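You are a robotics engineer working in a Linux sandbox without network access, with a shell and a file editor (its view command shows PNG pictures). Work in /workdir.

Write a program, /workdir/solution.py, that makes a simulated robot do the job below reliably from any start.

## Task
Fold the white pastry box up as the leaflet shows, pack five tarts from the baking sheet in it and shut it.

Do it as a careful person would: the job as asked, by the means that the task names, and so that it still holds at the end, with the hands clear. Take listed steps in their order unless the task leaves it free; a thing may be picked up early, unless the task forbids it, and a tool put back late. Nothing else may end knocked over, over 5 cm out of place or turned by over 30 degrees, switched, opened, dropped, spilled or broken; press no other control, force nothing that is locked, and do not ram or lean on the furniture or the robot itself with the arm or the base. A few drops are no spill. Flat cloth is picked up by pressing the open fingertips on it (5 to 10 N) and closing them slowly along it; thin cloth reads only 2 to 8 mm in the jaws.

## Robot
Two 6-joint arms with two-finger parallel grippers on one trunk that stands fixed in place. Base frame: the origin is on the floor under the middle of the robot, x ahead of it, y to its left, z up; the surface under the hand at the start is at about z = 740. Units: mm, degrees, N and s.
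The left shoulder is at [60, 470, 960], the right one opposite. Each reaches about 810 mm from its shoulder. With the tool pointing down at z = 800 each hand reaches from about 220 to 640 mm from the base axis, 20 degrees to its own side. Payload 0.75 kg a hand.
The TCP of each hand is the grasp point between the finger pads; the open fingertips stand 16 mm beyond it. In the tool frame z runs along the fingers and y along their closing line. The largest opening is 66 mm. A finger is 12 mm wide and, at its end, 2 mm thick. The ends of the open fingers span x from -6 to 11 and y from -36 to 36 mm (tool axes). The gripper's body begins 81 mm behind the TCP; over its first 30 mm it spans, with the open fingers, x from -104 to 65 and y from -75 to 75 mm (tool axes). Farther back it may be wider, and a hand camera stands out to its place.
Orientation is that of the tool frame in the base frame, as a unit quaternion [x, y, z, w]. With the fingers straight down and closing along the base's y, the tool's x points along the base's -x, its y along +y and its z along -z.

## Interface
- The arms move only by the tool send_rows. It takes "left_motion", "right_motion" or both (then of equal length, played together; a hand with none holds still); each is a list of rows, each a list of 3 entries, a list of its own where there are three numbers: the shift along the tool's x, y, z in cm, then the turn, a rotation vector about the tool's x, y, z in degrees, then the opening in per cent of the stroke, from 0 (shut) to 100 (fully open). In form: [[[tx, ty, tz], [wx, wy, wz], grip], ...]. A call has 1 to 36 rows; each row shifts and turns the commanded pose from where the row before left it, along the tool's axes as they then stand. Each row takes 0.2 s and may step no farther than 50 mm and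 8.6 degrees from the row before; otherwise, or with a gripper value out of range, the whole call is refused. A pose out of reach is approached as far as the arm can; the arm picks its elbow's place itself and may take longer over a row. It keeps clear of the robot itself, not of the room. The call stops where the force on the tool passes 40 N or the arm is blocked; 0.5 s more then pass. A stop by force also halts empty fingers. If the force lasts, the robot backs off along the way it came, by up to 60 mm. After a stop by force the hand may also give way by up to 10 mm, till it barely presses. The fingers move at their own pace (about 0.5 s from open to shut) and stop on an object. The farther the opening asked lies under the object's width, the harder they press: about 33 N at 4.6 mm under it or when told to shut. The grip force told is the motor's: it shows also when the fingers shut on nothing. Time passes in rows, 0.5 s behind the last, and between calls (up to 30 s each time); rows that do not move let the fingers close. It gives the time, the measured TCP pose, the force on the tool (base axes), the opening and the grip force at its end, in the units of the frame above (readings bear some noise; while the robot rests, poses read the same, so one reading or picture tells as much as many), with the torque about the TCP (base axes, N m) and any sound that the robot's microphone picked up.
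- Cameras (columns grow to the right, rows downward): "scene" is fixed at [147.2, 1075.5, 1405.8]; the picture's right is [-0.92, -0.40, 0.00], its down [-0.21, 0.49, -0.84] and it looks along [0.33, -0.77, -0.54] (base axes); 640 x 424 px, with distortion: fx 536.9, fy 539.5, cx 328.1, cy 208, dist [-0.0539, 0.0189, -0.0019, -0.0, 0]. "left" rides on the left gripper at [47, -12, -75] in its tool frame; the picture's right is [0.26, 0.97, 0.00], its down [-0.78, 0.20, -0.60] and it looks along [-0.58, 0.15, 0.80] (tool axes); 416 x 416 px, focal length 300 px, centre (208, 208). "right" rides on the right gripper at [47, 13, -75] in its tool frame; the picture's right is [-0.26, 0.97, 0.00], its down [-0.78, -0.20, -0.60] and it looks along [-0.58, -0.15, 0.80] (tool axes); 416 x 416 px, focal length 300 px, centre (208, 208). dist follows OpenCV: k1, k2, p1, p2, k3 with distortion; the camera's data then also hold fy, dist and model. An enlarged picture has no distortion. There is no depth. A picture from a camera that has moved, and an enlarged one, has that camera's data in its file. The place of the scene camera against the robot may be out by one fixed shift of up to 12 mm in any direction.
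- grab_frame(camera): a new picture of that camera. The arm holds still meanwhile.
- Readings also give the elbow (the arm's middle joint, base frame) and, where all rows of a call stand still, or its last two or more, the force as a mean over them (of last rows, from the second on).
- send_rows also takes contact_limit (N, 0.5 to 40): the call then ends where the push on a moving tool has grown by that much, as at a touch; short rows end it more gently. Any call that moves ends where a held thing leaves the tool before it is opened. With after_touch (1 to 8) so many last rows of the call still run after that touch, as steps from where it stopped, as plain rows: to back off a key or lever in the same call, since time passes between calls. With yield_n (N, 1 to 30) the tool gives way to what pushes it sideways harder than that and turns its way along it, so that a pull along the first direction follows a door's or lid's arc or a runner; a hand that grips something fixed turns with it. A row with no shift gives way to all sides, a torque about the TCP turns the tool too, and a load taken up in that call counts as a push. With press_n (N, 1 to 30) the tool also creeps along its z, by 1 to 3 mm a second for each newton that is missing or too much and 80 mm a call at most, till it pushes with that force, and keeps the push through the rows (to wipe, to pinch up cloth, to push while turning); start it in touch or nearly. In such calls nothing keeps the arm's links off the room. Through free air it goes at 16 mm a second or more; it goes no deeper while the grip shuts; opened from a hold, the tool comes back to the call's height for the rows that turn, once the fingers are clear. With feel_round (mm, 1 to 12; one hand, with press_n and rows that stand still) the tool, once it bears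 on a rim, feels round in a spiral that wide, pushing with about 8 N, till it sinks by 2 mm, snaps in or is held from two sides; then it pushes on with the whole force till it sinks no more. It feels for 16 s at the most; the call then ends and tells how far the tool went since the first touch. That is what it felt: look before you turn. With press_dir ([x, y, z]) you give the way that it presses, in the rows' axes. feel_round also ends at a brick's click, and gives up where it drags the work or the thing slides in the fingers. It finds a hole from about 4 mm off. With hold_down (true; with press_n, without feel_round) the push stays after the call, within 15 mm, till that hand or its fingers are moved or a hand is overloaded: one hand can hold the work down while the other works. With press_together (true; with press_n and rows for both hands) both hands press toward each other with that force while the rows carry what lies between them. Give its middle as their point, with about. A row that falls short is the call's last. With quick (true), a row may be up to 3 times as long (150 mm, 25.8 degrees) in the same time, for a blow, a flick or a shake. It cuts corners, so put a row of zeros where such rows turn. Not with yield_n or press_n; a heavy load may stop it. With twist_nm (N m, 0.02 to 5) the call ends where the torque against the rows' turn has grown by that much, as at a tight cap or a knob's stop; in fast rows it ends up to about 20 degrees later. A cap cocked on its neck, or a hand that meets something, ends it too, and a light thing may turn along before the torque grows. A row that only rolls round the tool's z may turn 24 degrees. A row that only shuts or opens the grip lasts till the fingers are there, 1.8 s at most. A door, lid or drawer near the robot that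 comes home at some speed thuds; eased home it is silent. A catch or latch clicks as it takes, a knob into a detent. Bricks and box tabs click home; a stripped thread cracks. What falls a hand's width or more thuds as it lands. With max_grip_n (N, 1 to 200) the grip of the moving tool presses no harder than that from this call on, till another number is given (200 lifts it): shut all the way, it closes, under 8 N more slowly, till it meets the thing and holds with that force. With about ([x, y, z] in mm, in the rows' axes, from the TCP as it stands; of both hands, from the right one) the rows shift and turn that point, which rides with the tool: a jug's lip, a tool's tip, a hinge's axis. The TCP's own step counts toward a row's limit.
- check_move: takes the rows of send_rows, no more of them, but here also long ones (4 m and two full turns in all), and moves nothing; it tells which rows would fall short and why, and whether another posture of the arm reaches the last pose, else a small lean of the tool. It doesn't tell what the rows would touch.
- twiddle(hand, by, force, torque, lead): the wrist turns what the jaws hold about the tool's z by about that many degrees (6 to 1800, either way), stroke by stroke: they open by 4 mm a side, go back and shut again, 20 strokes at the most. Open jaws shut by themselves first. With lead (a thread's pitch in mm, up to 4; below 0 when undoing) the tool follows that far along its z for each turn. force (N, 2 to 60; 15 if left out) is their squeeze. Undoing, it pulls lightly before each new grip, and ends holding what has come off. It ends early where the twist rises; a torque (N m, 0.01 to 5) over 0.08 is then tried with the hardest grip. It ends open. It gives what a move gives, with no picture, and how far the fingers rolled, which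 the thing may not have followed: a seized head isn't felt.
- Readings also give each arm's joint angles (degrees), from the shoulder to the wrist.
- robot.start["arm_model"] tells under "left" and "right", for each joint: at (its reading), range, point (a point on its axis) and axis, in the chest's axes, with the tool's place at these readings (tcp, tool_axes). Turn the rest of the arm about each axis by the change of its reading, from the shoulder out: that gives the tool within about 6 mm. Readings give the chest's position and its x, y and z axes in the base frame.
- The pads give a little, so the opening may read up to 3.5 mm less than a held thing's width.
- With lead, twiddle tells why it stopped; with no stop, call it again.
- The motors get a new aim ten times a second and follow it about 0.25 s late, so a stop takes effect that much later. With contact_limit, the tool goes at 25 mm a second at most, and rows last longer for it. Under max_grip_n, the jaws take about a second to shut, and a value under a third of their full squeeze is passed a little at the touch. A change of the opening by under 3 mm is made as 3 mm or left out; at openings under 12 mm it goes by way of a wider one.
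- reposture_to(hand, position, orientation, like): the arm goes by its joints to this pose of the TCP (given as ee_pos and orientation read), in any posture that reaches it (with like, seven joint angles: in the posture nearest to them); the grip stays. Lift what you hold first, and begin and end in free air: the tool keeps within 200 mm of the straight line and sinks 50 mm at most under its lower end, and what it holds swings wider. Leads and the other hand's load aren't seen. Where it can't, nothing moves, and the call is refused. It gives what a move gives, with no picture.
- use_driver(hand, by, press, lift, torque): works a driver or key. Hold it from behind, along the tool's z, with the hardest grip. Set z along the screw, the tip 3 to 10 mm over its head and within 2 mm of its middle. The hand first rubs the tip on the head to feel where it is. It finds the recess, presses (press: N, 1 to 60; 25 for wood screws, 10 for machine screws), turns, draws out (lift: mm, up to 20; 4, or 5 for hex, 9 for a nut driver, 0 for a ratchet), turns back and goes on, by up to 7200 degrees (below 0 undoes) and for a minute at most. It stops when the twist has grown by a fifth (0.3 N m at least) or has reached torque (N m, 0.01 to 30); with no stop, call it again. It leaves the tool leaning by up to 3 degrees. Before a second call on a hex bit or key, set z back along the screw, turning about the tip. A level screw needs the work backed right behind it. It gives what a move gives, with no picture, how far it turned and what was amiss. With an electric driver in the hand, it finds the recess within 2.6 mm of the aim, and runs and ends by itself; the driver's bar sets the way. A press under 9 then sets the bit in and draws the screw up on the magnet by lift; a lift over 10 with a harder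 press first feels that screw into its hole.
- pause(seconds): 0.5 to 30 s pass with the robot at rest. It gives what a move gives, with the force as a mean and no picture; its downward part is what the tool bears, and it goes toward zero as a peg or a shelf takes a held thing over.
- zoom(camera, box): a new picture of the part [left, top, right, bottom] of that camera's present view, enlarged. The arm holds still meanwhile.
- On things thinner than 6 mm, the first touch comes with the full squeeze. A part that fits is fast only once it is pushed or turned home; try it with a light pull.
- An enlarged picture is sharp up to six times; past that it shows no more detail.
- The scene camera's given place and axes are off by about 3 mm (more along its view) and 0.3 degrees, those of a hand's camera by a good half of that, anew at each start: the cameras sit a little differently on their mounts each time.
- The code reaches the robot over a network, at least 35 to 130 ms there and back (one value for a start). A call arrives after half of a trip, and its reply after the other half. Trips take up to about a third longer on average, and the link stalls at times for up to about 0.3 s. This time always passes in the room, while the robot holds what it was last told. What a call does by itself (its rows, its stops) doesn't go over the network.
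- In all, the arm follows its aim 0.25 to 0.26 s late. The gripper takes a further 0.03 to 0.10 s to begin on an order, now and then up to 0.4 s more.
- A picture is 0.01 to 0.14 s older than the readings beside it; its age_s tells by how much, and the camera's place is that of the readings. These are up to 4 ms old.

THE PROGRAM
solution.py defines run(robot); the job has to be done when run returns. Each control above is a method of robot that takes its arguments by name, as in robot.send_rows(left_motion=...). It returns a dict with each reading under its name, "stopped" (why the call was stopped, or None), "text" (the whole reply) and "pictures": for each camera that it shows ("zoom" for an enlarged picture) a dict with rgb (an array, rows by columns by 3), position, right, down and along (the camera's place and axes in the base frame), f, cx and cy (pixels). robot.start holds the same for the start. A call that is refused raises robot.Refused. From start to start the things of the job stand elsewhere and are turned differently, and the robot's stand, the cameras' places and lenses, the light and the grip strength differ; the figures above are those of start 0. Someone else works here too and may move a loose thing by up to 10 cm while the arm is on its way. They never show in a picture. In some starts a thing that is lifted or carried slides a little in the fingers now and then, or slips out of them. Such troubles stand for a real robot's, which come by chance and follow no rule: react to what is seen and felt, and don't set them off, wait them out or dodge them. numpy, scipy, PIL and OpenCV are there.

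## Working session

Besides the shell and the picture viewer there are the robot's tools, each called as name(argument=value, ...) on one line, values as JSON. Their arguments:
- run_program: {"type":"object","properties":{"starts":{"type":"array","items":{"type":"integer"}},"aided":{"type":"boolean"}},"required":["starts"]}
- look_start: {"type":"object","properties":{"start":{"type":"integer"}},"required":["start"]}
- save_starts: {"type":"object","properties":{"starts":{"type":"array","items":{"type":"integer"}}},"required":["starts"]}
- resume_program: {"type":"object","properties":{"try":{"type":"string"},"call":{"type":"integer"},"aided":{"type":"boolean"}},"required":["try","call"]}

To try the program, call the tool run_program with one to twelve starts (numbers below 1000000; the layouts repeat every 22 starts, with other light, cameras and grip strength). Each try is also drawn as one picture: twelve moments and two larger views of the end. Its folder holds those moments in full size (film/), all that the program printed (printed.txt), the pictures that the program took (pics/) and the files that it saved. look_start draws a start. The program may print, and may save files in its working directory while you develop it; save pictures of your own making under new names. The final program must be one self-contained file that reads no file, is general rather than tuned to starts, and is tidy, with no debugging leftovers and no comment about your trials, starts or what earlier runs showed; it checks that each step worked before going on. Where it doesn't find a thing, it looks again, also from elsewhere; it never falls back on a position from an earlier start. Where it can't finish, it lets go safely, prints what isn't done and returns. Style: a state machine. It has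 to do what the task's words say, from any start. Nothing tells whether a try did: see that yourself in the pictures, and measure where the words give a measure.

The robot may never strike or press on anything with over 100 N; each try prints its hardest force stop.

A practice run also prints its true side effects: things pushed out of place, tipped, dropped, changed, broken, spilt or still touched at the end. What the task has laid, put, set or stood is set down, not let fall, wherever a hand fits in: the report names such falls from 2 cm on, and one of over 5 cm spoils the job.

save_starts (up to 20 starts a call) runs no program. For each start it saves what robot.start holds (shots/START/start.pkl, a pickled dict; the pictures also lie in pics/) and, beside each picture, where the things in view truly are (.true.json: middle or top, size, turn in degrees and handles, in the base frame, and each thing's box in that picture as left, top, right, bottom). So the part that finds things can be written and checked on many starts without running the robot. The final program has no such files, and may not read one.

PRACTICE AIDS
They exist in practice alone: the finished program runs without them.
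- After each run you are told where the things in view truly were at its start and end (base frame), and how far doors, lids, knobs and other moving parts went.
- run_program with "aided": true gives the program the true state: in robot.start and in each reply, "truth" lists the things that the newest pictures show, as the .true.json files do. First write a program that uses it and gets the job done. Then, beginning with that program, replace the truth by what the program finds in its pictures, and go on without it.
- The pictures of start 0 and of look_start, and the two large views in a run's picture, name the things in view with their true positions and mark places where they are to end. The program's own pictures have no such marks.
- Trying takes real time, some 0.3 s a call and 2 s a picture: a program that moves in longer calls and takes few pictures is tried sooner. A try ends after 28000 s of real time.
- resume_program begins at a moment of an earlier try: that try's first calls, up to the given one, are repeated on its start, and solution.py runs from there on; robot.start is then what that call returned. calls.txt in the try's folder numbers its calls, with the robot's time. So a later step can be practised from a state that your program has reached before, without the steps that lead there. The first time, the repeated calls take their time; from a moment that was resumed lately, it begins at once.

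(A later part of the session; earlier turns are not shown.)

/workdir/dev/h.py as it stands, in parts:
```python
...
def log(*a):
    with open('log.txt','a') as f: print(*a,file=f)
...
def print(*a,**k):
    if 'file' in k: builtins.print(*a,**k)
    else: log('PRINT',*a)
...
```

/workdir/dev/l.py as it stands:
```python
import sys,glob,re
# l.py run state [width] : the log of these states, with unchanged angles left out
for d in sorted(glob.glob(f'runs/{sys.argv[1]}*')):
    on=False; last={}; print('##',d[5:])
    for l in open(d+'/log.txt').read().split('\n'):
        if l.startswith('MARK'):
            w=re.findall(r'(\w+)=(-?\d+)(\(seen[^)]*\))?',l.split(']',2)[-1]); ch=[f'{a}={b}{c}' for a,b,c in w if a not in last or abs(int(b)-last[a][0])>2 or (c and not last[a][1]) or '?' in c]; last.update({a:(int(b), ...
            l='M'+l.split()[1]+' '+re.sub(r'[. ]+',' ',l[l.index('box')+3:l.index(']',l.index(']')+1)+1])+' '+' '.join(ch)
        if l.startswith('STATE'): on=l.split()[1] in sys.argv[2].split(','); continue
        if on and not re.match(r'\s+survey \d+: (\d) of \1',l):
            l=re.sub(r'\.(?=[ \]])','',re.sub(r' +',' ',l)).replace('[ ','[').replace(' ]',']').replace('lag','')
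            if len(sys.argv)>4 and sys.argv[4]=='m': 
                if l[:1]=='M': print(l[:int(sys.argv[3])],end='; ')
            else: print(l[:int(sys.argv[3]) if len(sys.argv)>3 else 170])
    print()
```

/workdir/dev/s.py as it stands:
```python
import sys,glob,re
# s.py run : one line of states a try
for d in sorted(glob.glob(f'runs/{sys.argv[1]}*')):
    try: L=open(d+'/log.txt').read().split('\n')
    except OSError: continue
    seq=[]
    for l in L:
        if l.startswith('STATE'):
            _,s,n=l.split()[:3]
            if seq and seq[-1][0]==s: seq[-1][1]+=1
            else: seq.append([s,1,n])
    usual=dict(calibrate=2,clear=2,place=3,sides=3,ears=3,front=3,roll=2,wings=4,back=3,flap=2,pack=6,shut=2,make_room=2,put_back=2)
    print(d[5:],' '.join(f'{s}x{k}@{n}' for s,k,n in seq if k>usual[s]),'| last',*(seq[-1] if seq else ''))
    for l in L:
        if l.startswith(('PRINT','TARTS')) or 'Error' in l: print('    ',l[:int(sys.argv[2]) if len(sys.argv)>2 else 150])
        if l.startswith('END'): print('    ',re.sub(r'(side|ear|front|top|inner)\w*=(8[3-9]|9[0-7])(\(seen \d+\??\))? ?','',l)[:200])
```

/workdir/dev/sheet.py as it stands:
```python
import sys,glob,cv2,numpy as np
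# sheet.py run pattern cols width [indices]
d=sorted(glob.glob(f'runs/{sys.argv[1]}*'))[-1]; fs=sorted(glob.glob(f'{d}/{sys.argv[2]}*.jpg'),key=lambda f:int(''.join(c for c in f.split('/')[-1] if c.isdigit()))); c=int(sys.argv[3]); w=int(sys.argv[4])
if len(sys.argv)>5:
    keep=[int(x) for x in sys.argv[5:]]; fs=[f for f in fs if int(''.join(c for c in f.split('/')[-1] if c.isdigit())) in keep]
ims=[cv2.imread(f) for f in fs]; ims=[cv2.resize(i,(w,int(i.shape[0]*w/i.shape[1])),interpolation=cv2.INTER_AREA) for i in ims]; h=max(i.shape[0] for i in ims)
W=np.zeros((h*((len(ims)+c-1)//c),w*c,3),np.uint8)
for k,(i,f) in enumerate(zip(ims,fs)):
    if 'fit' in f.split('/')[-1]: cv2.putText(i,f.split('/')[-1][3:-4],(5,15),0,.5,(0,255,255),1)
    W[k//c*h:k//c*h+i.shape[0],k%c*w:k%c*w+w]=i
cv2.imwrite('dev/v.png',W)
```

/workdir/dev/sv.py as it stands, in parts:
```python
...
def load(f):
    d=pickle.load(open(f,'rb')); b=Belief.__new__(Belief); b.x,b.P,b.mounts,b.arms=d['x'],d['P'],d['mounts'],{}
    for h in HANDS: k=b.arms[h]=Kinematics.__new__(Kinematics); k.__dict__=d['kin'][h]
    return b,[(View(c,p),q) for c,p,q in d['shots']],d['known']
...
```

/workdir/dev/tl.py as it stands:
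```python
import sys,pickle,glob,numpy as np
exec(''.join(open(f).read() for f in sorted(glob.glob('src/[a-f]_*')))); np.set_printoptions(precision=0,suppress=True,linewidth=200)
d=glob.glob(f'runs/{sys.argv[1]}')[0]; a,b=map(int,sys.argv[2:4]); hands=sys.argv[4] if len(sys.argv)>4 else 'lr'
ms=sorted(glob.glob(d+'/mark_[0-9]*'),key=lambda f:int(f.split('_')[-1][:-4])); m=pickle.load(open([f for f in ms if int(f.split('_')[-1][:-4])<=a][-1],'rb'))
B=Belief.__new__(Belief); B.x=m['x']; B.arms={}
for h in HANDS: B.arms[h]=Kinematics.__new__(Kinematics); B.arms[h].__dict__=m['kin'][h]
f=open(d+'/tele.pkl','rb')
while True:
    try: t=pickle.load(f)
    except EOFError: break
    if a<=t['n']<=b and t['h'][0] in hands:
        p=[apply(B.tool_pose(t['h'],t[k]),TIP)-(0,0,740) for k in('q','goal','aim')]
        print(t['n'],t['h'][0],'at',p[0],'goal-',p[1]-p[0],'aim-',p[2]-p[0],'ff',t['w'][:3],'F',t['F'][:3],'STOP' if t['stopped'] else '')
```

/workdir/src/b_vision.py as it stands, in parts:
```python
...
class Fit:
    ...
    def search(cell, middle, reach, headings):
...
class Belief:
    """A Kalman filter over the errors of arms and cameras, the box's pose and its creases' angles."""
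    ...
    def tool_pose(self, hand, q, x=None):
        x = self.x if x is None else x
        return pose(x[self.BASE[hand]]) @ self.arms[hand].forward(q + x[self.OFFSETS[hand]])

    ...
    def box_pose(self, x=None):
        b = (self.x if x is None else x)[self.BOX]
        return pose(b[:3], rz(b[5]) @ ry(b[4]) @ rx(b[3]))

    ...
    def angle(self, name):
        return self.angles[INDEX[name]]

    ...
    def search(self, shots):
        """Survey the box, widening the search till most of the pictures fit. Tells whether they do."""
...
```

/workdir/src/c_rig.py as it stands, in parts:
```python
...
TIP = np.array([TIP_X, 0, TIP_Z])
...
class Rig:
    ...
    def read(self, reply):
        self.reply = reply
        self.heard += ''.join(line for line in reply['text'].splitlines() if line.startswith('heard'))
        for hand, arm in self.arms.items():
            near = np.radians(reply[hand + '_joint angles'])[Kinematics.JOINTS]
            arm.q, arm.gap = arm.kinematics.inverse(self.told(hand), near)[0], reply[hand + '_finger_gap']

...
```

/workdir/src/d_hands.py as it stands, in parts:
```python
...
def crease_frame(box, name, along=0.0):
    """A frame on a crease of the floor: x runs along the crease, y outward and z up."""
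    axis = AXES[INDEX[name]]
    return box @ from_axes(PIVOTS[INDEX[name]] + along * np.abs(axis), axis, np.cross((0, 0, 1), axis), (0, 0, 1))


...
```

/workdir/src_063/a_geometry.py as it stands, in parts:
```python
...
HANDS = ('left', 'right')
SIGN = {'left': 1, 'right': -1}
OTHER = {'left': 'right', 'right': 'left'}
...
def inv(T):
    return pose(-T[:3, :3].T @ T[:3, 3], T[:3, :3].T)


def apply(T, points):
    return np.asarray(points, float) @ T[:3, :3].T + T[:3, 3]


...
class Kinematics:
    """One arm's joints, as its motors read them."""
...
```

```bash
cd /workdir && python dev/s.py 064 130 | awk '!s[$0]++' | cut -c1-210
```

```text
064_start0 rollx5@226 | last roll 5 226
     PRINT While rolling the inner wall into its slots: a move was stopped: stopped in row 8 (left hand): the force on the tool passed 
     PRINT While rolling the inner wall into its slots: the right hand does not reach [471.  82. 865.]
     PRINT Not done: rolling the inner wall into its slots; folding the lid's wings; raising the back wall; folding the lid's flap; pac
     END 539.6 box[435.  99.   2.][434,103,2] front=52(seen 48) top=55(seen 70?) inner=46(seen 70?) sheet[465.0, -292.0],-89.0
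064_start1  | last put_back 2 581
     TARTS [(-25, -17, 11), (-25, 44, 11), (30, 58, 11), (17, -54, 11), (35, -1, 11)]
     END 923.5 box[377. 133.  90.][374,135,90] back=87 lid=93 flap=86(seen 46) wingL=90 wingR=91 sheet[352.0, -96.0],4.0
064_start11  | last put_back 2 596
     TARTS [(-25, -20, 11), (-25, 42, 11), (31, 57, 11), (16, -57, 11), (33, -3, 11)]
     END 933.5 box[380.  67.  88.][384,65,88] back=87(seen 90) lid=90 flap=88(seen 54) wingL=90 wingR=89 sheet[437.0, -166.0],-116.0
064_start13 placex4@44 sidesx4@102 wingsx12@324 | last wings 12 324
     PRINT While folding the lid's wings: a move was stopped: stopped in row 34 (right hand): the force on the tool passed its limit at
     PRINT While looking again: the box is not in sight
     PRINT While folding the lid's wings: the box is not in sight
     PRINT Not done: folding the lid's wings; raising the back wall; folding the lid's flap; packing five tarts; shutting the lid; push
     END 1382.1 box[279.  12.  -1.][443,-328,75] earBR=77(seen 91) back=7(seen 0) wingL=90 wingR=2(seen 78?) sheet[472.0, -300.0],-92.0
064_start14 placex4@45 wingsx5@286 flapx3@415 | last put_back 2 646
     PRINT While folding the lid's wings: a move was stopped: stopped in row 7 (left hand): the force on the tool passed its limit at 4
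     TARTS [(-23, -20, 11), (-24, 41, 11), (30, 53, 11), (18, -59, 11), (35, -2, 11)]
     END 1008.4 box[379.  61.  89.][376,61,89] back=87 lid=92(seen 96) flap=87(seen 62) wingL=90 wingR=90 sheet[383.0, -191.0],31.0
064_start15 sidesx5@82 | last put_back 2 624
     PRINT While raising the sides: a move was stopped: stopped in row 23 (right hand): the force on the tool passed its limit at 40 N 
     TARTS [(-24, -18, 11), (-25, 42, 11), (30, 59, 11), (19, -55, 11), (35, -1, 11)]
     END 975.9 box[390. 215.  87.][387,216,87] back=87(seen 90) lid=92(seen 89) flap=87(seen 54) wingL=90 wingR=90 sheet[416.0, -38.0],135.0
064_start16 placex4@46 backx4@360 flapx5@441 | last flap 5 441
     PRINT While raising the back wall: the box is not in sight
     PRINT While folding the lid's flap: the box is not in sight
     PRINT Not done: folding the lid's flap; packing five tarts; shutting the lid; pushing the box off the baking sheet's place; puttin
     END 1177.2 box[371. -97.  91.][374,-96,91] back=45(seen 41) lid=7 flap=47(seen 38) wingL=91 wingR=90 sheet[467.0, -289.0],93.0
064_start17 sidesx4@62 rollx5@232 | last roll 5 232
     PRINT While rolling the inner wall into its slots: a move was stopped: stopped in row 4 (left hand): the held thing left the tool;
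     PRINT While rolling the inner wall into its slots: the right hand does not reach [557. -34. 865.]
     END 717.3 box[521. -16.   1.][522,-18,1] sideL=77(seen 92) earFL=78(seen 91) front=13 top=35(seen 70?) inner=29(seen 70?) sheet[466.0, -300.0],-93.0
064_start19  | last put_back 2 600
     TARTS [(-26, -16, 11), (-25, 43, 11), (33, 57, 11), (19, -54, 11), (35, -1, 11)]
     END 988.3 box[376. 177.  89.][376,176,89] back=87 lid=93(seen 101) flap=87(seen 60) wingL=91 wingR=90 sheet[479.0, -52.0],5.0
064_start4 wingsx12@288 | last wings 12 288
     END 1327.8 box[277.  11.  -1.][357,-264,68,tilt11] earBR=77(seen 91) back=12(seen 0) wingL=81(seen 88) wingR=11(seen 78?) sheet[462.0, -301.0],90.0
064_start6 sidesx4@78 put_backx6@647 | last put_back 6 647
     TARTS [(-23, -18, 11), (-22, 42, 11), (32, 57, 11), (16, -60, 11), (34, -2, 11)]
     PRINT Not done: putting the baking sheet back
     END 1021.3 box[380. 200.  88.][379,203,89] back=87 lid=91 flap=88(seen 53) wingL=90 wingR=90 sheet[467.0, -294.0],-90.0
064_start9 calibratex3@0 backx5@368 | last put_back 2 743
     PRINT While finding the box: a move was stopped: stopped in row 2 (left hand): the force on the tool passed its limit at 40 N (the
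     TARTS [(-26, -19, 11), (-23, 41, 11), (32, 56, 11), (18, -55, 11), (34, -2, 11)]
     END 1207.6 box[380. 122.  89.][380,120,89] back=87(seen 83) lid=93(seen 98) flap=87(seen 37) wingL=90 wingR=90 sheet[386.0, -98.0],-108.0
```

```bash
cd /workdir && python dev/l.py 064_start4 wings 170 | head -22; python dev/l.py 064_start13 wings 170 | head -18;  python dev/l.py 064_start14 wings 170 | head -22; python dev/l.py 064_start1/ wings 170 2>/dev/null| head -14
```

```text
## 064_start4
 survey 45: 2 of 3 fit
M302 [275 10 0][273,11,1] 
 46 poked [275,12,-1] wingL=27 l:[-0.6 -0.6 -3.6] F[12 -10 -4] g66 r:[0.6 4.1 3.2] F[4 2 18] g0
 47 under [275,12,-1] l:[1.3 -0.9 -1.1] F[-7 4 4] g66 r:[0.6 4.1 3.2] F[4 3 20] g0
 survey 48: 2 of 3 fit
M326 [277 11 -1][275,13,-1] wingL=27(seen 88)
 49 poked [277,10,1] wingL=90 wingR=19 l:[-1.9 -4.4 3.4] F[0 -1 17] g0 r:[-2.3 1.3 -2.8] F[12 11 -3] g66
 50 under [277,10,1] l:[-1.8 -4.5 3.4] F[1 -1 17] g0 r:[1.1 0.7 -2.2] F[-8 -4 4] g66
 >> 344 ['stopped in row 34 (right hand): the force on the tool passed its limit at 40 N (the readings are from after the stop); the commanded pose is now the measured on
PRINT While folding the lid's wings: a move was stopped: stopped in row 34 (right hand): the force on the tool passed its limit at 40 N (the readings are from after the s
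 survey 51: 0 of 3 fit
 survey 52: 0 of 3 fit
 survey 53: 0 of 3 fit
 survey 54: 0 of 6 fit
 survey 55: 0 of 6 fit
 survey 56: 0 of 6 fit
PRINT While looking again: the box is not in sight
M356 [277 11 -1][337,-269,73,tilt10] back=8(seen 0) wingL=81(seen 88) wingR=11(seen 78?)
 57 under [330,-247,68,tilt42] back=41 wingL=81 wingR=11 l:[3.1 -3 5.6] F[2 -3 14] g0 r:[-6.3 -4.7 -12.8] F[-1 -1 12] g66
 survey 58: 0 of 3 fit
 survey 59: 0 of 3 fit
## 064_start13
M339 [276 10 0][281,10,0] 
 54 poked [283,12,-1] wingL=31 l:[-0.7 1.4 -3] F[12 -10 -4] g66 r:[0 3.9 2.7] F[4 3 22] g0
 55 under [283,12,-1] l:[0.9 2.3 0.1] F[-6 4 4] g66 r:[0.1 4 2.7] F[4 4 20] g0
M368 [279 12 -1][283,12,-1] wingL=31(seen 90)
 57 poked [284,10,0] wingL=91 l:[1.1 -3.6 3.9] F[-3 2 20] g0 r:[-2.7 0.9 -2.6] F[13 10 -4] g66
 58 under [284,10,0] l:[1.1 -3.5 3.9] F[-1 2 20] g0 r:[-0.7 0.6 0.2] F[-7 -4 4] g66
 >> 390 ['stopped in row 34 (right hand): the force on the tool passed its limit at 40 N (the readings are from after the stop); the commanded pose is now the measured on
PRINT While folding the lid's wings: a move was stopped: stopped in row 34 (right hand): the force on the tool passed its limit at 40 N (the readings are from after the s
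 survey 59: 0 of 3 fit
 survey 60: 0 of 3 fit
 survey 61: 0 of 3 fit
 survey 62: 0 of 6 fit
 survey 63: 0 of 6 fit
 survey 64: 0 of 6 fit
PRINT While looking again: the box is not in sight
M402 [279 12 -1][363,-271,76,tilt6] wingL=91 wingR=0(seen 78?)
 65 under [359,-245,74,tilt16] back=9 lid=6 wingR=4 l:[1.8 -2.9 6.4] F[3 -3 16] g0 r:[-9.3 -3.8 -17.7] F[-5 -4 18] g66
## 064_start14
M302 [276 10 -0][274,11,0] 
 >> 315 ['stopped in row 7 (left hand): the force on the tool passed its limit at 40 N (the readings are from after the stop); the commanded pose is now the measured one'
PRINT While folding the lid's wings: a move was stopped: stopped in row 7 (left hand): the force on the tool passed its limit at 40 N (the readings are from after the sto
M323 [277 8 -1][275,8,-1] 
 50 poked [277,11,-2] wingL=31 l:[-0.6 1.6 -4] F[13 -10 -4] g66 r:[0.1 3 0.8] F[-1 -2 18] g0
 51 under [277,11,-2] l:[0.6 0.2 -2.3] F[-7 4 5] g66 r:[0.2 3 0.9] F[0 -1 18] g0
M349 [279 11 -2][277,11,-2] wingL=91
 53 poked [278,10,-1] wingL=91 wingR=27 l:[0.1 -1.8 0.8] F[1 -2 19] g0 r:[-0.9 1.7 -2] F[13 12 -5] g66
 54 under [278,10,-1] l:[0.1 -1.8 0.8] F[1 -2 18] g0 r:[0.8 1.3 -0.2] F[-8 -5 4] g66
M376 [280 10 -1][278,10,-1] wingR=90

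## 064_start1/calls.txt
```

```bash
cd /workdir && python dev/tl.py 064_start4 338 345; python dev/tl.py 064_start13 384 391; python dev/tl.py 064_start14 311 316 l; for s in 1 6 9 11 15 16 19; do grep -h "poked.*wing" runs/064_start$s/log.txt | sed 's/ \+/ /g' | cut -c1-150; done; python dev/sheet.py 064_start4 'snap04[69]*' 2 640
```

```text
340 l at [464.  39.   1.] goal- [-2. -4.  3.] aim- [-13.   8. -23.] ff [ -0.  -0. -16.] F [ 0. -0. 18.] 
340 r at [ 463. -123.   79.] goal- [-3.  1. -1.] aim- [-2.  1.  3.] ff [0. 0. 0.] F [2. 2. 4.] 
341 l at [464.  39.   1.] goal- [-2. -4.  3.] aim- [-13.   8. -23.] ff [ -0.  -0. -16.] F [ 1. -1. 17.] 
341 r at [459. -96.  35.] goal- [ 1.  1. -2.] aim- [6. 4. 5.] ff [0. 0. 0.] F [-8. -4.  4.] 
344 l at [459.  32.   2.] goal- [3. 2. 3.] aim- [ -8.  14. -24.] ff [ -0.  -0. -16.] F [-2.  0.  2.] STOP
344 r at [442. -43.  26.] goal- [ 19. -22.  27.] aim- [ 25. -19.  50.] ff [0. 0. 0.] F [-6. -5.  2.] STOP
345 l at [459.  27.   9.] goal- [-0.  5. -7.] aim- [ 6.  0. 10.] ff [0. 0. 0.] F [-0. -2. -4.] 
345 r at [442. -40.  29.] goal- [-0. -3. -2.] aim- [ 5.  0. 13.] ff [0. 0. 0.] F [ 0.  0. -7.] 
386 l at [463.  36.   1.] goal- [ 1. -3.  4.] aim- [-14.  11. -22.] ff [ -0.  -0. -16.] F [-2.  2. 19.] 
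386 r at [ 462. -125.   77.] goal- [-2.  2.  0.] aim- [1. 2. 8.] ff [0. 0. 0.] F [3. 0. 0.] 
387 l at [463.  36.   1.] goal- [ 1. -4.  4.] aim- [-14.  11. -22.] ff [ -0.  -0. -16.] F [-1.  2. 20.] 
387 r at [462. -97.  33.] goal- [-1.  1.  0.] aim- [5. 3. 8.] ff [0. 0. 0.] F [-7. -4.  4.] 
390 l at [457.  31.   2.] goal- [7. 2. 3.] aim- [ -8.  17. -24.] ff [ -0.  -0. -16.] F [-1.  1.  2.] STOP
390 r at [444. -42.  27.] goal- [ 18. -24.  27.] aim- [ 25. -22.  50.] ff [0. 0. 0.] F [-2. -2.  1.] STOP
391 l at [457.  25.   9.] goal- [-0.  6. -7.] aim- [ 6.  0. 10.] ff [0. 0. 0.] F [ 4. -5. -5.] 
391 r at [444. -39.  29.] goal- [-0. -3. -2.] aim- [ 5.  0. 14.] ff [0. 0. 0.] F [ 1.  1. -6.] 
311 l at [461. 117.  17.] goal- [ 1. -4. -1.] aim- [ 3. -4.  3.] ff [0. 0. 0.] F [ 1. -1.  3.] 
312 l at [463. 115.  16.] goal- [-1. -2.  1.] aim- [ 3. -8.  8.] ff [0. 0. 0.] F [-10.   8.   2.] 
313 l at [461. 112.  17.] goal- [0. 1. 0.] aim- [ 4. -8. 10.] ff [0. 0. 0.] F [-2.  2.  2.] 
314 l at [462. 111.   6.] goal- [-1.  2. -0.] aim- [-3. -2. -2.] ff [ 0.  0. -4.] F [ 4. -4. 13.] 
315 l at [465. 108.   6.] goal- [-3. -0.  3.] aim- [-17. -56.  42.] ff [ -0. -14.   1.] F [ 4. -3.  3.] STOP
316 l at [465. 108.   6.] goal- [-0.  0. -0.] aim- [ 6. -4. 15.] ff [0. 0. 0.] F [ 1. -1. -6.] 
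 42 poked [272,14,0] wingL=31 l:lag[-2.3 0.3 -2.3] F[13. -9. -4.] g66 r:lag[-0.5 1.7 0.8] F[ 5. 2. 17.] g0
 45 poked [272,13,1] wingL=91 wingR=31 l:lag[-1.7 -4.3 0.3] F[ 2. -2. 20.] g0 r:lag[-0.5 -0.8 -5.5] F[12. 11. -4.] g66
 48 poked [276,12,0] wingL=29 l:lag[-0.8 0.1 -1.1] F[13. -9. -5.] g66 r:lag[1.1 4.2 3.1] F[ 4. 4. 14.] g0
 51 poked [278,10,1] wingL=91 wingR=28 l:lag[-1.8 -1.9 2.3] F[ 4. -2. 20.] g0 r:lag[-0.7 -0.8 -3.1] F[13. 11. -5.] g66
 59 poked [279,11,-1] wingL=31 l:lag[ 0.1 2.2 -3. ] F[ 12. -11. -4.] g66 r:lag[-0.1 3.5 2.3] F[-3. -3. 18.] g0
 62 poked [280,11,0] wingL=90 wingR=30 l:lag[ 1.2 -5.9 2.7] F[-5. 3. 18.] g0 r:lag[-2.8 -2.5 -3.4] F[14. 12. -4.] g66
 48 poked [283,12,-2] wingL=28 l:lag[0.1 0.9 0.1] F[ 12. -10. -4.] g66 r:lag[1.8 4.5 2.2] F[ 3. 2. 19.] g0
 51 poked [285,10,0] wingL=91 wingR=24 l:lag[-0.7 -3.5 0.4] F[ 6. -3. 22.] g0 r:lag[-2. 0.7 -3.5] F[12. 11. -4.] g66
 53 poked [275,15,-1] wingL=31 l:lag[-0.3 1.1 -2.1] F[ 11. -11. -4.] g66 r:lag[-0.9 3.4 0.4] F[ 1. 0. 20.] g0
 56 poked [277,13,0] wingL=91 wingR=24 l:lag[-0.9 -4.4 2.3] F[ 6. -5. 18.] g0 r:lag[-1. -0.1 -4. ] F[12. 12. -5.] g66
 51 poked [281,11,-1] wingL=31 l:lag[ 0.1 0.9 -2. ] F[ 13. -12. -4.] g66 r:lag[0.4 2.8 0.4] F[ 6. 6. 18.] g0
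 54 poked [281,10,1] wingL=91 wingR=24 l:lag[ 1.5 -2.9 3.3] F[-0. 0. 19.] g0 r:lag[ 1.1 0.2 -2.7] F[12. 11. -4.] g66
 45 poked [276,9,0] wingL=26 l:lag[-2.1 -0.4 1.2] F[ 14. -11. -5.] g66 r:lag[-0.8 2.1 0.3] F[ 3. 3. 19.] g0
 48 poked [278,6,1] wingL=91 wingR=28 l:lag[ 1.3 -3.1 2.1] F[ 5. -4. 21.] g0 r:lag[-0.6 -0.9 -2.8] F[12. 10. -3.] g65
```

View /workdir/runs/064_start4/snap050.jpg

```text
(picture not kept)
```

```bash
cd /workdir && cat > dev/pk.py <<'E'
# pk.py run : every side/wing poke: tip in the crease frame after going down, after the push; holder's slip; result
import sys,pickle,glob,re,numpy as np
exec(''.join(open(f).read() for f in sorted(glob.glob('src/[a-f]_*')))); np.set_printoptions(precision=1,suppress=True,linewidth=200)
def tele(d):
    f=open(d+'/tele.pkl','rb'); T={}
    while True:
        try: t=pickle.load(f)
        except EOFError: return T
        T.setdefault(t['n'],{})[t['h']]=t
def belief(d,n):
    ms=sorted(glob.glob(d+'/mark_[0-9]*'),key=lambda f:int(f.split('_')[-1][:-4])); m=pickle.load(open([f for f in ms if int(f.split('_')[-1][:-4])<=n][-1],'rb'))
    B=Belief.__new__(Belief); B.x=m['x']; B.P=m['P']; B.arms={}
    for h in HANDS: B.arms[h]=Kinematics.__new__(Kinematics); B.arms[h].__dict__=m['kin'][h]
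    return B
if __name__=='__main__':
  out=[]
  for d in sorted(glob.glob(f'runs/{sys.argv[1]}*')):
    T=tele(d); ns=sorted(T); res=[l for l in open(d+'/log.txt') if ' poked ' in l and 'front=' not in l and 'top=' not in l and 'g24' not in l]; k=0
    for i,n in enumerate(ns):
        for h in HANDS:
            t=T[n][h]
            if abs(t['w'][1])>13 and t['w'][2]>1 and abs(t['w'][0])<5:
                B=belief(d,n); wing=B.angle('inner')>80; name=('wing' if wing else 'side')+h[0].upper(); L=36.7 if wing else 45
                Fi=inv(crease_frame(B.box_pose(),name,185 if wing else -10)); tip=lambda m:apply(Fi@B.tool_pose(h,T[m][h]['q']),(2,SIGN[h]*33,16))[1:]-(L,0)
                hold=lambda m:apply(Fi@B.tool_pose(OTHER[h],T[m][OTHER[h]]['q']),TIP)[1:]
                r=re.search(name+r'=(\d+)',res[k]) if k<len(res) else None; k+=not t['stopped']
                out.append((name,d[14:],n,tip(ns[i-1]),T[ns[i-1]][h]['F'][2].round(),tip(n),hold(n)-hold(ns[i-1]),'STOP' if t['stopped'] else r and r[1]))
  for o in sorted(out,key=lambda o:o[0]): print(*o)
E
python dev/pk.py 064 | sed 's/  */ /g; s/\[ /[/g'
```

```text
sideL 0 88 [5.8 -1.2] 14.0 [-3.1 0.2] [-0.5 -0. ] 29
sideL 1 73 [4. 0.2] 9.0 [-2.9 1.2] [-0.9 0. ] 30
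sideL 11 94 [6.1 -0.4] 15.0 [-3.5 1. ] [-1.3 0.1] 29
sideL 13 114 [6. -2.9] 11.0 [-2.8 -0.7] [-0.8 0.1] 26
sideL 14 107 [4.8 -0.8] 9.0 [-2.1 0.3] [-0.9 -0. ] 30
sideL 15 90 [5.9 -1.7] 9.0 [-2.2 -0.9] [-0.8 0.1] 30
sideL 16 115 [5.4 -2.2] 8.0 [-1.9 -0.8] [-0.7 -0.1] 31
sideL 17 71 [6.6 -1.4] 8.0 [-3.2 1.3] [-1.1 -0.4] 8
sideL 19 75 [4.9 -0.9] 13.0 [-2.1 -0.2] [-0.3 -0.1] 28
sideL 4 91 [4.9 -2.7] 9.0 [-4. -0.7] [-0.8 0.2] 30
sideL 6 91 [5.2 -1.5] 8.0 [-3.9 1.8] [-1.2 0.1] 10
sideL 9 112 [4.7 -2.4] 10.0 [-1.9 0.3] [-1.3 0.1] 29
sideR 0 115 [6.3 -3.6] 4.0 [-3.7 3.8] [-1.3 -0. ] 20
sideR 1 99 [5.1 -1.2] 15.0 [-2.1 1.4] [-2.2 0.1] 29
sideR 11 119 [4. -1.8] 8.0 [-2. 1.] [-0.7 -0.1] 29
sideR 13 142 [7.7 -2.8] 7.0 [-4.4 1.1] [-1.9 0.3] 5
sideR 13 167 [5.2 -2.8] 10.0 [-5.1 1.4] [-1.8 0.2] 34
sideR 14 134 [4.7 -0.8] 10.0 [-2.1 0.9] [-1. -0.] 30
sideR 15 114 [5.2 -0.6] 11.0 [-1.5 0.9] [-1.4 -0. ] 28
sideR 16 141 [4.7 -0.8] 10.0 [-2.7 1.1] [-1.2 0.1] 30
sideR 17 119 [4.3 -1.2] 10.0 [-2.3 0.4] [-1.1 0.1] 30
sideR 19 103 [3.6 -0.9] 8.0 [-2.2 0.5] [-1.3 -0.1] 30
sideR 4 117 [7. -3.3] 7.0 [-5. 0.7] [-1.7 -0.2] 21
sideR 6 137 [6.8 -3.3] 8.0 [-3.1 -1.1] [-1.5 -0.1] 25
sideR 9 139 [6.8 -2.5] 13.0 [-2.6 -1.2] [-1.2 0.2] 28
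wingL 1 287 [4.7 -0.6] 8.0 [-2.1 0.4] [-1. -0.2] 31
wingL 11 312 [4.9 -0.8] 10.0 [-4.8 2.6] [-1.8 0.2] 28
wingL 13 353 [4. -4.] 7.0 [-3.9 2.2] [-2.6 0.3] 31
wingL 14 315 [2.9 -1.1] 13.0 [0. -1.1] [-0.1 0.1] STOP
wingL 14 334 [4.9 -1.2] 9.0 [-1.7 2.2] [-2.1 -0. ] 31
wingL 15 337 [6.3 -2.3] 10.0 [-3. -0.] [-2.2 -0. ] 31
wingL 16 321 [6.4 -3.3] 9.0 [-1.2 -0.4] [-1. -0.1] 31
wingL 19 311 [4.9 -2.4] 10.0 [-2.1 -0.7] [-0.7 0.1] 26
wingL 4 311 [7.8 -3.9] 8.0 [-3.3 1.3] [-1.9 0.2] 27
wingL 6 331 [4.3 -3.1] 7.0 [-3.9 -0.1] [-2.2 0.1] 29
wingL 9 326 [4. -3.2] 7.0 [-2. 0.6] [-2.1 -0.4] 31
wingR 1 316 [6. -1.2] 10.0 [-2.2 1.7] [-1.9 -0.2] 31
wingR 11 337 [5.5 -2.6] 7.0 [-3.8 1.7] [-2.9 0. ] 24
wingR 13 382 [5.9 -3.5] 8.0 [-4.9 3.3] [-1.7 -0. ] None
wingR 14 361 [5.8 -1.4] 12.0 [-2.4 0.3] [-2.2 -0.2] 27
wingR 15 364 [5.1 -0.9] 10.0 [-3.1 3.3] [-2.2 -0.2] 24
wingR 16 345 [6.6 -0.7] 10.0 [-3.4 2.9] [-1.4 0. ] 24
wingR 19 337 [6. -0.7] 11.0 [-2.2 1.6] [-1.9 0.1] 28
wingR 4 336 [6.9 -3.9] 6.0 [-6.1 3.1] [-2.3 -0.2] 19
wingR 6 358 [4.9 -3.7] 6.0 [-4.9 4.1] [-2.8 0.2] 28
wingR 9 353 [4.3 -2.6] 10.0 [-5.8 1.7] [-3.4 0.2] 30
```

```bash
cd /workdir; python dev/l.py 064_start0 front,roll 190 | head -16; python dev/l.py 064_start17 front,roll 190 | head -24; python dev/tl.py 064_start0 233 246 l;  python dev/tl.py 064_start17 248 260 l
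```

```text
## 064_start0
M196 [436 17 0][436,21,0] 
 38 poked [435,19,0] earFR=89 earBL=88 top=16 l:[-0.4 -2.2 2] F[-0 -1 3] g66 r:[0.8 1.5 2.6] F[-5 -5 17] g0
 39 poked [435,18,0] front=83 top=30 inner=7 l:[-5.8 -1.1 -4.8] F[-8 9 1] g25 r:[0.9 1.7 2.7] F[7 5 16] g0
 40 up [435,18,0] l:[-7.3 -1.2 -4.8] F[-8 8 1] g25 r:[0.9 1.7 2.7] F[7 4 16] g0
M226 [436 15 -0][436,19,0] earBL=88 front=45(seen 53) top=17(seen 0)
 >> 252 ['stopped in row 8 (left hand): the force on the tool passed its limit at 40 N (the readings are from after the stop); the commanded pose is now the measured one']
PRINT While rolling the inner wall into its slots: a move was stopped: stopped in row 8 (left hand): the force on the tool passed its limit at 40 N (the readings are from after the stop); th
 survey 42: 0 of 3 fit
 survey 43: 0 of 3 fit
M264 [435 99 2][434,103,2] front=52(seen 48) top=55(seen 70?) inner=46(seen 70?)
PRINT While rolling the inner wall into its slots: the right hand does not reach [471 82 865]
M275 [435 99 2][434,103,2] top=55(seen 70?) inner=46(seen 70?)
PRINT While rolling the inner wall into its slots: the right hand does not reach [471 82 865]
M286 [435 99 2][434,103,2] top=55(seen 70?) inner=46(seen 70?)
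PRINT While rolling the inner wall into its slots: the right hand does not reach [471 82 865]
## 064_start17
M200 [434 19 0][434,18,0] 
 38 poked [434,14,0] earFR=89 earBL=89 front=8 l:[1.4 1 -1.5] F[1 -0 4] g66 r:[0 5.5 0.2] F[5 5 18] g0
 39 poked [434,13,0] front=91 top=11 inner=9 l:[-6.1 -2 -2.6] F[-11 14 1] g24 r:[-0.3 5.7 0.2] F[5 -0 18] g0
 40 up [434,13,0] l:[-6.4 -1.9 -2.6] F[-10 12 2] g24 r:[-0.3 5.8 0.2] F[3 1 18] g0
M232 [435 16 0][435,15,0] front=50
 >> 250 ['stopped in row 4 (left hand): the held thing left the tool; the commanded pose is now the measured one']
PRINT While rolling the inner wall into its slots: a move was stopped: stopped in row 4 (left hand): the held thing left the tool; the commanded pose is now the measured one
M262 [446 11 0][446,10,0] front=52(seen 49) top=56(seen 70?) inner=30(seen 70?)
 survey 45: 5 of 6 fit
M316 [465 -5 0][465,-6,0] sideL=78(seen 92) earFL=82(seen 91) top=23(seen 70?) inner=21(seen 70?)
 survey 46: 0 of 3 fit
 survey 48: 4 of 6 fit
M375 [521 -16 1][522,-18,1] earFL=78(seen 91) front=13 top=35(seen 70?) inner=29(seen 70?)
PRINT While rolling the inner wall into its slots: the right hand does not reach [557 -34 865]
 survey 50: 5 of 6 fit
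M386 [521 -16 1][522,-18,1] top=35(seen 70?) inner=29(seen 70?)
PRINT While rolling the inner wall into its slots: the right hand does not reach [557 -34 865]
 survey 52: 5 of 6 fit
PRINT Not done: rolling the inner wall into its slots; folding the lid's wings; raising the back wall; folding the lid's flap; packing five tarts; shutting the lid; pushing the box off the b
END 717.3 box[521 -16 1][522,-18,1] sideL=77(seen 92) sideR=90 earFL=78(seen 91) earFR=88 earBL=87 earBR=88 front=13 top=35(seen 70?) inner=29(seen 70?) sheet[466.0, -300.0],-93.0


233 l at [301. 274. 214.] goal- [-3. -3.  0.] aim- [-3. -3.  6.] ff [0. 0. 0.] F [ 3. -2. -0.] 
234 l at [269.  45. 110.] goal- [ 2. -3. -0.] aim- [  4. -10.   7.] ff [0. 0. 0.] F [-3.  7.  2.] 
235 l at [270.  42.  49.] goal- [ 1. -0.  1.] aim- [ 1. -2.  3.] ff [0. 0. 0.] F [ 0. -1.  4.] 
236 l at [338.  45.  75.] goal- [-5. -4. -2.] aim- [6. 0. 3.] ff [ 3. -0.  0.] F [-2. -1.  4.] 
237 l at [372.  46.  58.] goal- [-0. -5.  3.] aim- [ 5. -2.  2.] ff [ 1. -0. -6.] F [-6.  8.  6.] 
238 l at [372.  46.  58.] goal- [-0. -5.  4.] aim- [ 4. -2.  3.] ff [ 1. -0. -6.] F [-5.  5.  5.] 
239 l at [376.  45.  52.] goal- [-0. -3.  1.] aim- [ 2. -5.  4.] ff [-0. -0. -3.] F [-7.  9.  5.] 
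240 l at [377.  44.  42.] goal- [-1. -3. -1.] aim- [ 2. -5.  3.] ff [-0. -0. -2.] F [-7.  9.  4.] 
241 l at [375.  44.  33.] goal- [-1. -3. -3.] aim- [-3. -3. -4.] ff [-0. -0. -3.] F [ 1. -1. 10.] 
242 l at [371.  45.  25.] goal- [ 0. -3. -1.] aim- [-3. -2. -5.] ff [-0. -0. -5.] F [ 2. -2.  9.] 
243 l at [369.  46.  18.] goal- [-0. -4.  2.] aim- [-4. -2. -3.] ff [-0. -0. -6.] F [0. 0. 6.] 
244 l at [366.  45.  17.] goal- [ 3. -4.  4.] aim- [-0. -2. -1.] ff [-0. -0. -6.] F [-2.  2. 10.] 
245 l at [365.  46.  14.] goal- [ 4. -5.  6.] aim- [ 0. -3.  1.] ff [-0. -0. -6.] F [-3.  4.  4.] 
246 l at [370.  42.  13.] goal- [-1. -1. -4.] aim- [ 2. -6.  4.] ff [0. 0. 0.] F [-7. 10.  4.] 
248 l at [364.  44.  15.] goal- [ 4. -2.  5.] aim- [1. 0. 0.] ff [ 0.  0. -5.] F [-1.  1.  9.] 
249 l at [364.  44.  16.] goal- [ 3. -2.  5.] aim- [-0.  0.  0.] ff [ 0.  0. -5.] F [ 2. -1.  1.] 
250 l at [368.  40.  13.] goal- [-1.  2. -4.] aim- [ 3. -3.  4.] ff [0. 0. 0.] F [ 0. -1.  2.] STOP
251 l at [369.  39.  16.] goal- [-1.  1. -3.] aim- [ 3. -5. 12.] ff [0. 0. 0.] F [ 6. -7. -6.] 
252 l at [369. 127. 119.] goal- [ -1.   3. -10.] aim- [2. 1. 6.] ff [0. 0. 0.] F [ 6. -5. -4.] 
253 l at [306.  46. 199.] goal- [ -1.   1. -14.] aim- [ 1. -3.  9.] ff [0. 0. 0.] F [ 1. -3. -6.] 
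254 l at [305.  48. 183.] goal- [-0. -1.  2.] aim- [ 2. -5. 25.] ff [0. 0. 0.] F [ 0. -0.  2.] 
255 l at [305.  48. 182.] goal- [ 0. -0.  1.] aim- [-0. -1.  3.] ff [0. 0. 0.] F [1. 0. 3.] 
259 l at [354. 160. 159.] goal- [ 2. -0.  0.] aim- [ 4. -1. 12.] ff [0. 0. 0.] F [ 7. -7. -2.] 
```

```bash
cd /workdir && python dev/tl.py 064_start0 247 256 l; sed -n 246,254p runs/064_start0/calls.txt | cut -c1-200; grep -h -c "click" runs/064_start*/log.txt | tr '\n' ' '; grep -h "click" runs/064_start*/log.txt | cut -c1-60 | tr '\n' ';'; for s in 1 19; do n=$(grep -m1 click runs/064_start$s/log.txt | awk '{print $2}'); python dev/tl.py 064_start$s $((n-9)) $((n+1)) l; done; python dev/tl.py 064_start17 246 247 l
```

```text
247 l at [370.  41.  11.] goal- [-1.  0. -2.] aim- [ 2. -5.  3.] ff [0. 0. 0.] F [-8. 10.  6.] 
248 l at [370.  41.  11.] goal- [-1.  0. -1.] aim- [ 1. -5.  2.] ff [0. 0. 0.] F [-3.  5.  6.] 
249 l at [370.  41.  11.] goal- [-1.  0. -1.] aim- [ 0. -5.  1.] ff [0. 0. 0.] F [ 0. -1.  6.] 
250 l at [369.  40.  11.] goal- [ 1.  1. -1.] aim- [ 1. -4.  2.] ff [0. 0. 0.] F [-1.  1.  8.] 
251 l at [368.  40.  11.] goal- [ 1.  1. -1.] aim- [ 2. -4.  2.] ff [0. 0. 0.] F [-2.  3.  7.] 
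252 l at [369.  41.   3.] goal- [0. 0. 4.] aim- [-13.  13. -29.] ff [ -0.  -0. -24.] F [ 4. -5.  1.] STOP
253 l at [370.  40.   7.] goal- [-1.  2. -4.] aim- [ 4. -4. 11.] ff [0. 0. 0.] F [ 5. -8. -6.] 
254 l at [372. 131. 119.] goal- [ -4.   1. -10.] aim- [-1. -2.  6.] ff [0. 0. 0.] F [ 7. -7.  0.] 
255 l at [307.  46. 200.] goal- [ -3.   2. -15.] aim- [-0. -2.  7.] ff [0. 0. 0.] F [ 2. -2. -4.] 
256 l at [304.  49. 182.] goal- [ 1. -2.  3.] aim- [ 3. -6. 25.] ff [0. 0. 0.] F [ 0. -0.  3.] 
246 424.5 s send_rows
247 425.3 s send_rows
248 426.1 s send_rows
249 426.9 s send_rows
250 428.9 s send_rows
251 430.1 s send_rows
252 433.0 s send_rows
253 434.0 s send_rows
254 436.7 s send_rows
0 1 1 1 1 1 1 0 1 1 1 1    >> 240 ['heard: click, click'];   >> 271 ['heard: click, click'];   >> 304 ['heard: click, click'];   >> 268 ['heard: click, click'];   >> 290 ['heard: click, click'];   >> 275 ['heard: click, click'];   >> 268 ['heard: click, click'];   >> 268 ['heard: click, click'];   >> 285 ['heard: click, click'];   >> 278 ['heard: click, click'];231 l at [368.  44.  18.] goal- [ 0. -2.  2.] aim- [-3. -1. -2.] ff [-0.  0. -5.] F [2. 0. 6.] 
232 l at [365.  43.  17.] goal- [ 2. -1.  3.] aim- [-1.  1. -1.] ff [-0.  0. -5.] F [-1.  1.  9.] 
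233 l at [365.  43.  16.] goal- [ 3. -2.  4.] aim- [-0.  0.  0.] ff [-0.  0. -5.] F [-0. -0.  5.] 
234 l at [368.  41.  14.] goal- [-0.  1. -4.] aim- [ 2. -4.  3.] ff [0. 0. 0.] F [-9. 11.  4.] 
235 l at [368.  39.  12.] goal- [-1.  2. -3.] aim- [ 2. -2.  2.] ff [0. 0. 0.] F [-8. 10.  8.] 
236 l at [368.  39.  11.] goal- [-1.  2. -1.] aim- [1. 1. 2.] ff [0. 0. 0.] F [ 3. -5.  5.] 
237 l at [368.  41.   9.] goal- [-0.  1.  1.] aim- [2. 1. 7.] ff [0. 0. 0.] F [  7. -11.   2.] 
238 l at [366.  42.   9.] goal- [ 2. -1.  1.] aim- [ 4. -1.  7.] ff [0. 0. 0.] F [ 4. -7.  1.] 
239 l at [366.  42.   9.] goal- [ 2. -1.  1.] aim- [ 4. -1.  7.] ff [0. 0. 0.] F [ 4. -6.  2.] 
240 l at [366.  43.   4.] goal- [ 2. -1.  3.] aim- [-10.  17. -30.] ff [ -0.   0. -24.] F [-6.  8. 29.] 
241 l at [366.  43.   4.] goal- [ 2. -1.  3.] aim- [-10.  17. -30.] ff [ -0.   0. -24.] F [-6.  6. 29.] 
259 l at [366.  44.   2.] goal- [ 1. -1.  5.] aim- [-12.  15. -27.] ff [ -0.  -0. -24.] F [ 6. -9. 32.] 
260 l at [366.  45.   5.] goal- [ 1. -2.  4.] aim- [  7. -10.  26.] ff [0. 0. 0.] F [ 1. -2. -5.] 
261 l at [367.  45.   7.] goal- [ 0. -2.  3.] aim- [  6. -10.  25.] ff [0. 0. 0.] F [ 3. -3. -0.] 
262 l at [367.  45.   7.] goal- [ 0. -2.  3.] aim- [  6. -10.  25.] ff [0. 0. 0.] F [ 2. -2. -0.] 
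263 l at [367.  44.   7.] goal- [ 0. -1.  2.] aim- [  5. -11.  26.] ff [0. 0. 0.] F [-0.  0. -8.] 
264 l at [367.  42.  10.] goal- [ 0.  0. -1.] aim- [  5. -10.  25.] ff [0. 0. 0.] F [ 3. -5. -6.] 
265 l at [367.  42.  11.] goal- [ 0.  1. -1.] aim- [ 4. -7. 16.] ff [0. 0. 0.] F [ 3. -4. -2.] 
266 l at [368.  41.  11.] goal- [-0.  1. -1.] aim- [ 3. -7. 16.] ff [0. 0. 0.] F [  6. -10.  -2.] 
267 l at [367.  42.  11.] goal- [-0.  1. -1.] aim- [ 4. -7. 16.] ff [0. 0. 0.] F [-2.  3. -1.] 
268 l at [366.  45.   2.] goal- [ 1. -2.  4.] aim- [-12.  13. -25.] ff [ -0.  -0. -24.] F [-2.  4. 28.] 
269 l at [366.  45.   2.] goal- [ 1. -2.  4.] aim- [-12.  13. -24.] ff [ -0.  -0. -24.] F [-2.  4. 28.] 
246 l at [371.  42.  26.] goal- [-1. -0. -2.] aim- [-4.  1. -5.] ff [ 0.  0. -4.] F [ 2. -3.  9.] 
247 l at [368.  44.  18.] goal- [-1. -3.  3.] aim- [-4. -0. -2.] ff [ 0.  0. -5.] F [ 1. -1.  7.] 
```

```bash
cd /workdir; python dev/l.py 064_start16 back,flap 150 | grep -v "survey" | head -40; python dev/l.py 064_start16 back 150 | grep survey | head -5;  python dev/l.py 064_start9 back,calibrate 150 | head -30; python dev/l.py 064_start14 flap 150
```

```text
## 064_start16
M375 [370 -99 90][372,-98,90] 
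 58 tipped [372,-100,90,tilt7] wingR=91 l:[-0.4 -0.6 0.8] F[-2 1 3] g66 r:[0.4 -1.1 1.5] F[6 7 -6] g8
 59 scooped [372,-101,90] lid=4 l:[-0 -2.5 0.8] F[-6 3 5] g66 r:[2.4 -1.3 1.4] F[-3 -6 10] g8
 60 raised [373,-99,90,tilt1] back=91 lid=18 l:[-0.9 -1.1 -2.7] F[-10 13 -1] g66 r:[0.7 -0.4 1.4] F[-3 -6 8] g8
PRINT While raising the back wall: the box is not in sight
PRINT While looking again: the box is not in sight
M415 [370 -99 90][373,-98,90] earBR=90 back=44(seen 50?) lid=6(seen 15?)
 73 tipped [372,-99,90,tilt7] back=43 lid=6 l:[1.7 -2.5 -0.5] F[-4 1 3] g66 r:[-0.3 -1.5 0.7] F[6 7 -6] g8
 74 scooped [372,-101,90] l:[0.1 -2.8 0.4] F[-6 4 5] g66 r:[2.3 -1.6 0.8] F[-5 -6 9] g8
 75 raised [372,-100,90] lid=19 l:[-0 -2.7 -2.3] F[-9 13 -2] g66 r:[1.3 -1 0.9] F[-1 -4 13] g8
M441 [370 -98 90][373,-98,90] 
 77 pinched [373,-97,90] lid=7 r:[-0.1 0.7 0.1] F[2 2 12] g8
PRINT While folding the lid's flap: the box is not in sight
PRINT While looking again: the box is not in sight
M477 [370 -98 90][374,-97,90] back=45(seen 42?) lid=7(seen 12?) flap=45(seen 45?)
 90 pinched [374,-98,90] inner=92 flap=48 r:[0.5 0.2 -0.1] F[0 0 14] g8
PRINT While folding the lid's flap: the box is not in sight
PRINT While looking again: the box is not in sight
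M513 [370 -98 90][375,-96,90] back=45(seen 42?) lid=6(seen 12?) flap=46(seen 45?)
 103 pinched [375,-98,90] r:[1.1 2.1 -1.1] F[1 1 13] g8
PRINT While folding the lid's flap: the box is not in sight
PRINT While looking again: the box is not in sight
M550 [370 -98 90][374,-97,91] back=45(seen 42?) lid=6(seen 12?) flap=47(seen 45?)
 116 pinched [374,-98,91] r:[0.6 0.4 1.2] F[-2 -3 12] g8
PRINT While folding the lid's flap: the box is not in sight
PRINT While looking again: the box is not in sight
M585 [370 -98 90][374,-96,91] back=45(seen 42?) lid=7(seen 12?) flap=47(seen 45?)
 129 pinched [375,-97,91] r:[0 1 -1.1] F[-0 -0 17] g8
PRINT Not done: folding the lid's flap; packing five tarts; shutting the lid; pushing the box off the baking sheet's place; putting the baking sheet b
END 1177.2 box[371 -97 91][374,-96,91] sideL=92 sideR=90 earFL=90 earFR=90 earBL=88 earBR=88 front=89 top=87 inner=92(seen 96) back=45(seen 41) lid=7 


 survey 61: 1 of 3 fit
 survey 62: 1 of 3 fit
 survey 63: 0 of 3 fit
 survey 64: 2 of 6 fit
 survey 65: 2 of 6 fit
## 064_start9
 survey 1: 0 of 1 fit
 survey 2: 0 of 1 fit
 survey 3: 0 of 1 fit
 survey 4: 0 of 1 fit
 survey 5: 0 of 1 fit
 survey 6: 0 of 1 fit
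 survey 7: 0 of 1 fit
 >> 12 ['stopped in row 2 (left hand): the force on the tool passed its limit at 40 N (the readings are from after the stop); the commanded pose is no
PRINT While finding the box: a move was stopped: stopped in row 2 (left hand): the force on the tool passed its limit at 40 N (the readings are from a
 survey 8: 0 of 1 fit
 survey 9: 0 of 3 fit
 survey 10: 0 of 3 fit
 survey 11: 0 of 3 fit
 survey 12: 0 of 6 fit
 survey 13: 0 of 6 fit
 survey 14: 0 of 6 fit
PRINT While looking again: the box is not in sight
M26 [662 586 -102][251,224,1] 
M51 [246 225 1][251,224,1] 
M386 [372 -101 90][372,-102,90] 
 66 tipped [373,-102,90,tilt7] wingR=90 l:[-0.9 -0.2 -3.2] F[-4 2 3] g66 r:[-1.1 0.8 1.3] F[6 8 -5] g8
 67 scooped [373,-105,89] lid=4 l:[0 0.1 -2.8] F[-6 3 4] g66 r:[2.5 -0.1 1.2] F[-5 -7 8] g8
 68 raised [373,-104,89,tilt1] earBR=90 back=91 lid=18 l:[-0.1 -0.7 -4] F[-9 12 -0] g66 r:[1.6 0.3 1.3] F[-3 -3 8] g8
 survey 69: 1 of 3 fit
 survey 70: 1 of 3 fit
 survey 71: 0 of 3 fit
 survey 72: 2 of 6 fit
 survey 73: 2 of 6 fit
 survey 74: 1 of 6 fit
## 064_start14
 61 pinched [369,-104,90] back=43 lid=6 r:[-0.2 -1.6 1.6] F[-2 -0 12] g8
 survey 62: 2 of 3 fit
M436 [372 -112 90][370,-104,90] flap=46(seen 28)
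 63 pinched [370,-112,90] flap=33 r:[1.8 1.3 1.2] F[1 1 13] g8
 survey 64: 2 of 3 fit
M458 [373 -119 90][371,-111,90] 
```

```bash
cd /workdir; python - <<'E'
import cv2,numpy as np
a=cv2.imread('runs/064_start16/fit064.jpg'); b=cv2.imread('runs/064_start9/fit001.jpg'); h=a.shape[1]//2
im=np.vstack([a[:,:h],a[:,h:2*h]]); im=cv2.resize(im,None,fx=.8,fy=.8); b=cv2.resize(b,None,fx=im.shape[0]/2/b.shape[0],fy=im.shape[0]/2/b.shape[0])
cv2.imwrite('dev/v.png',np.hstack([im,np.vstack([b,b*0])[:im.shape[0]]]))
E
```

```text
(no output)
```

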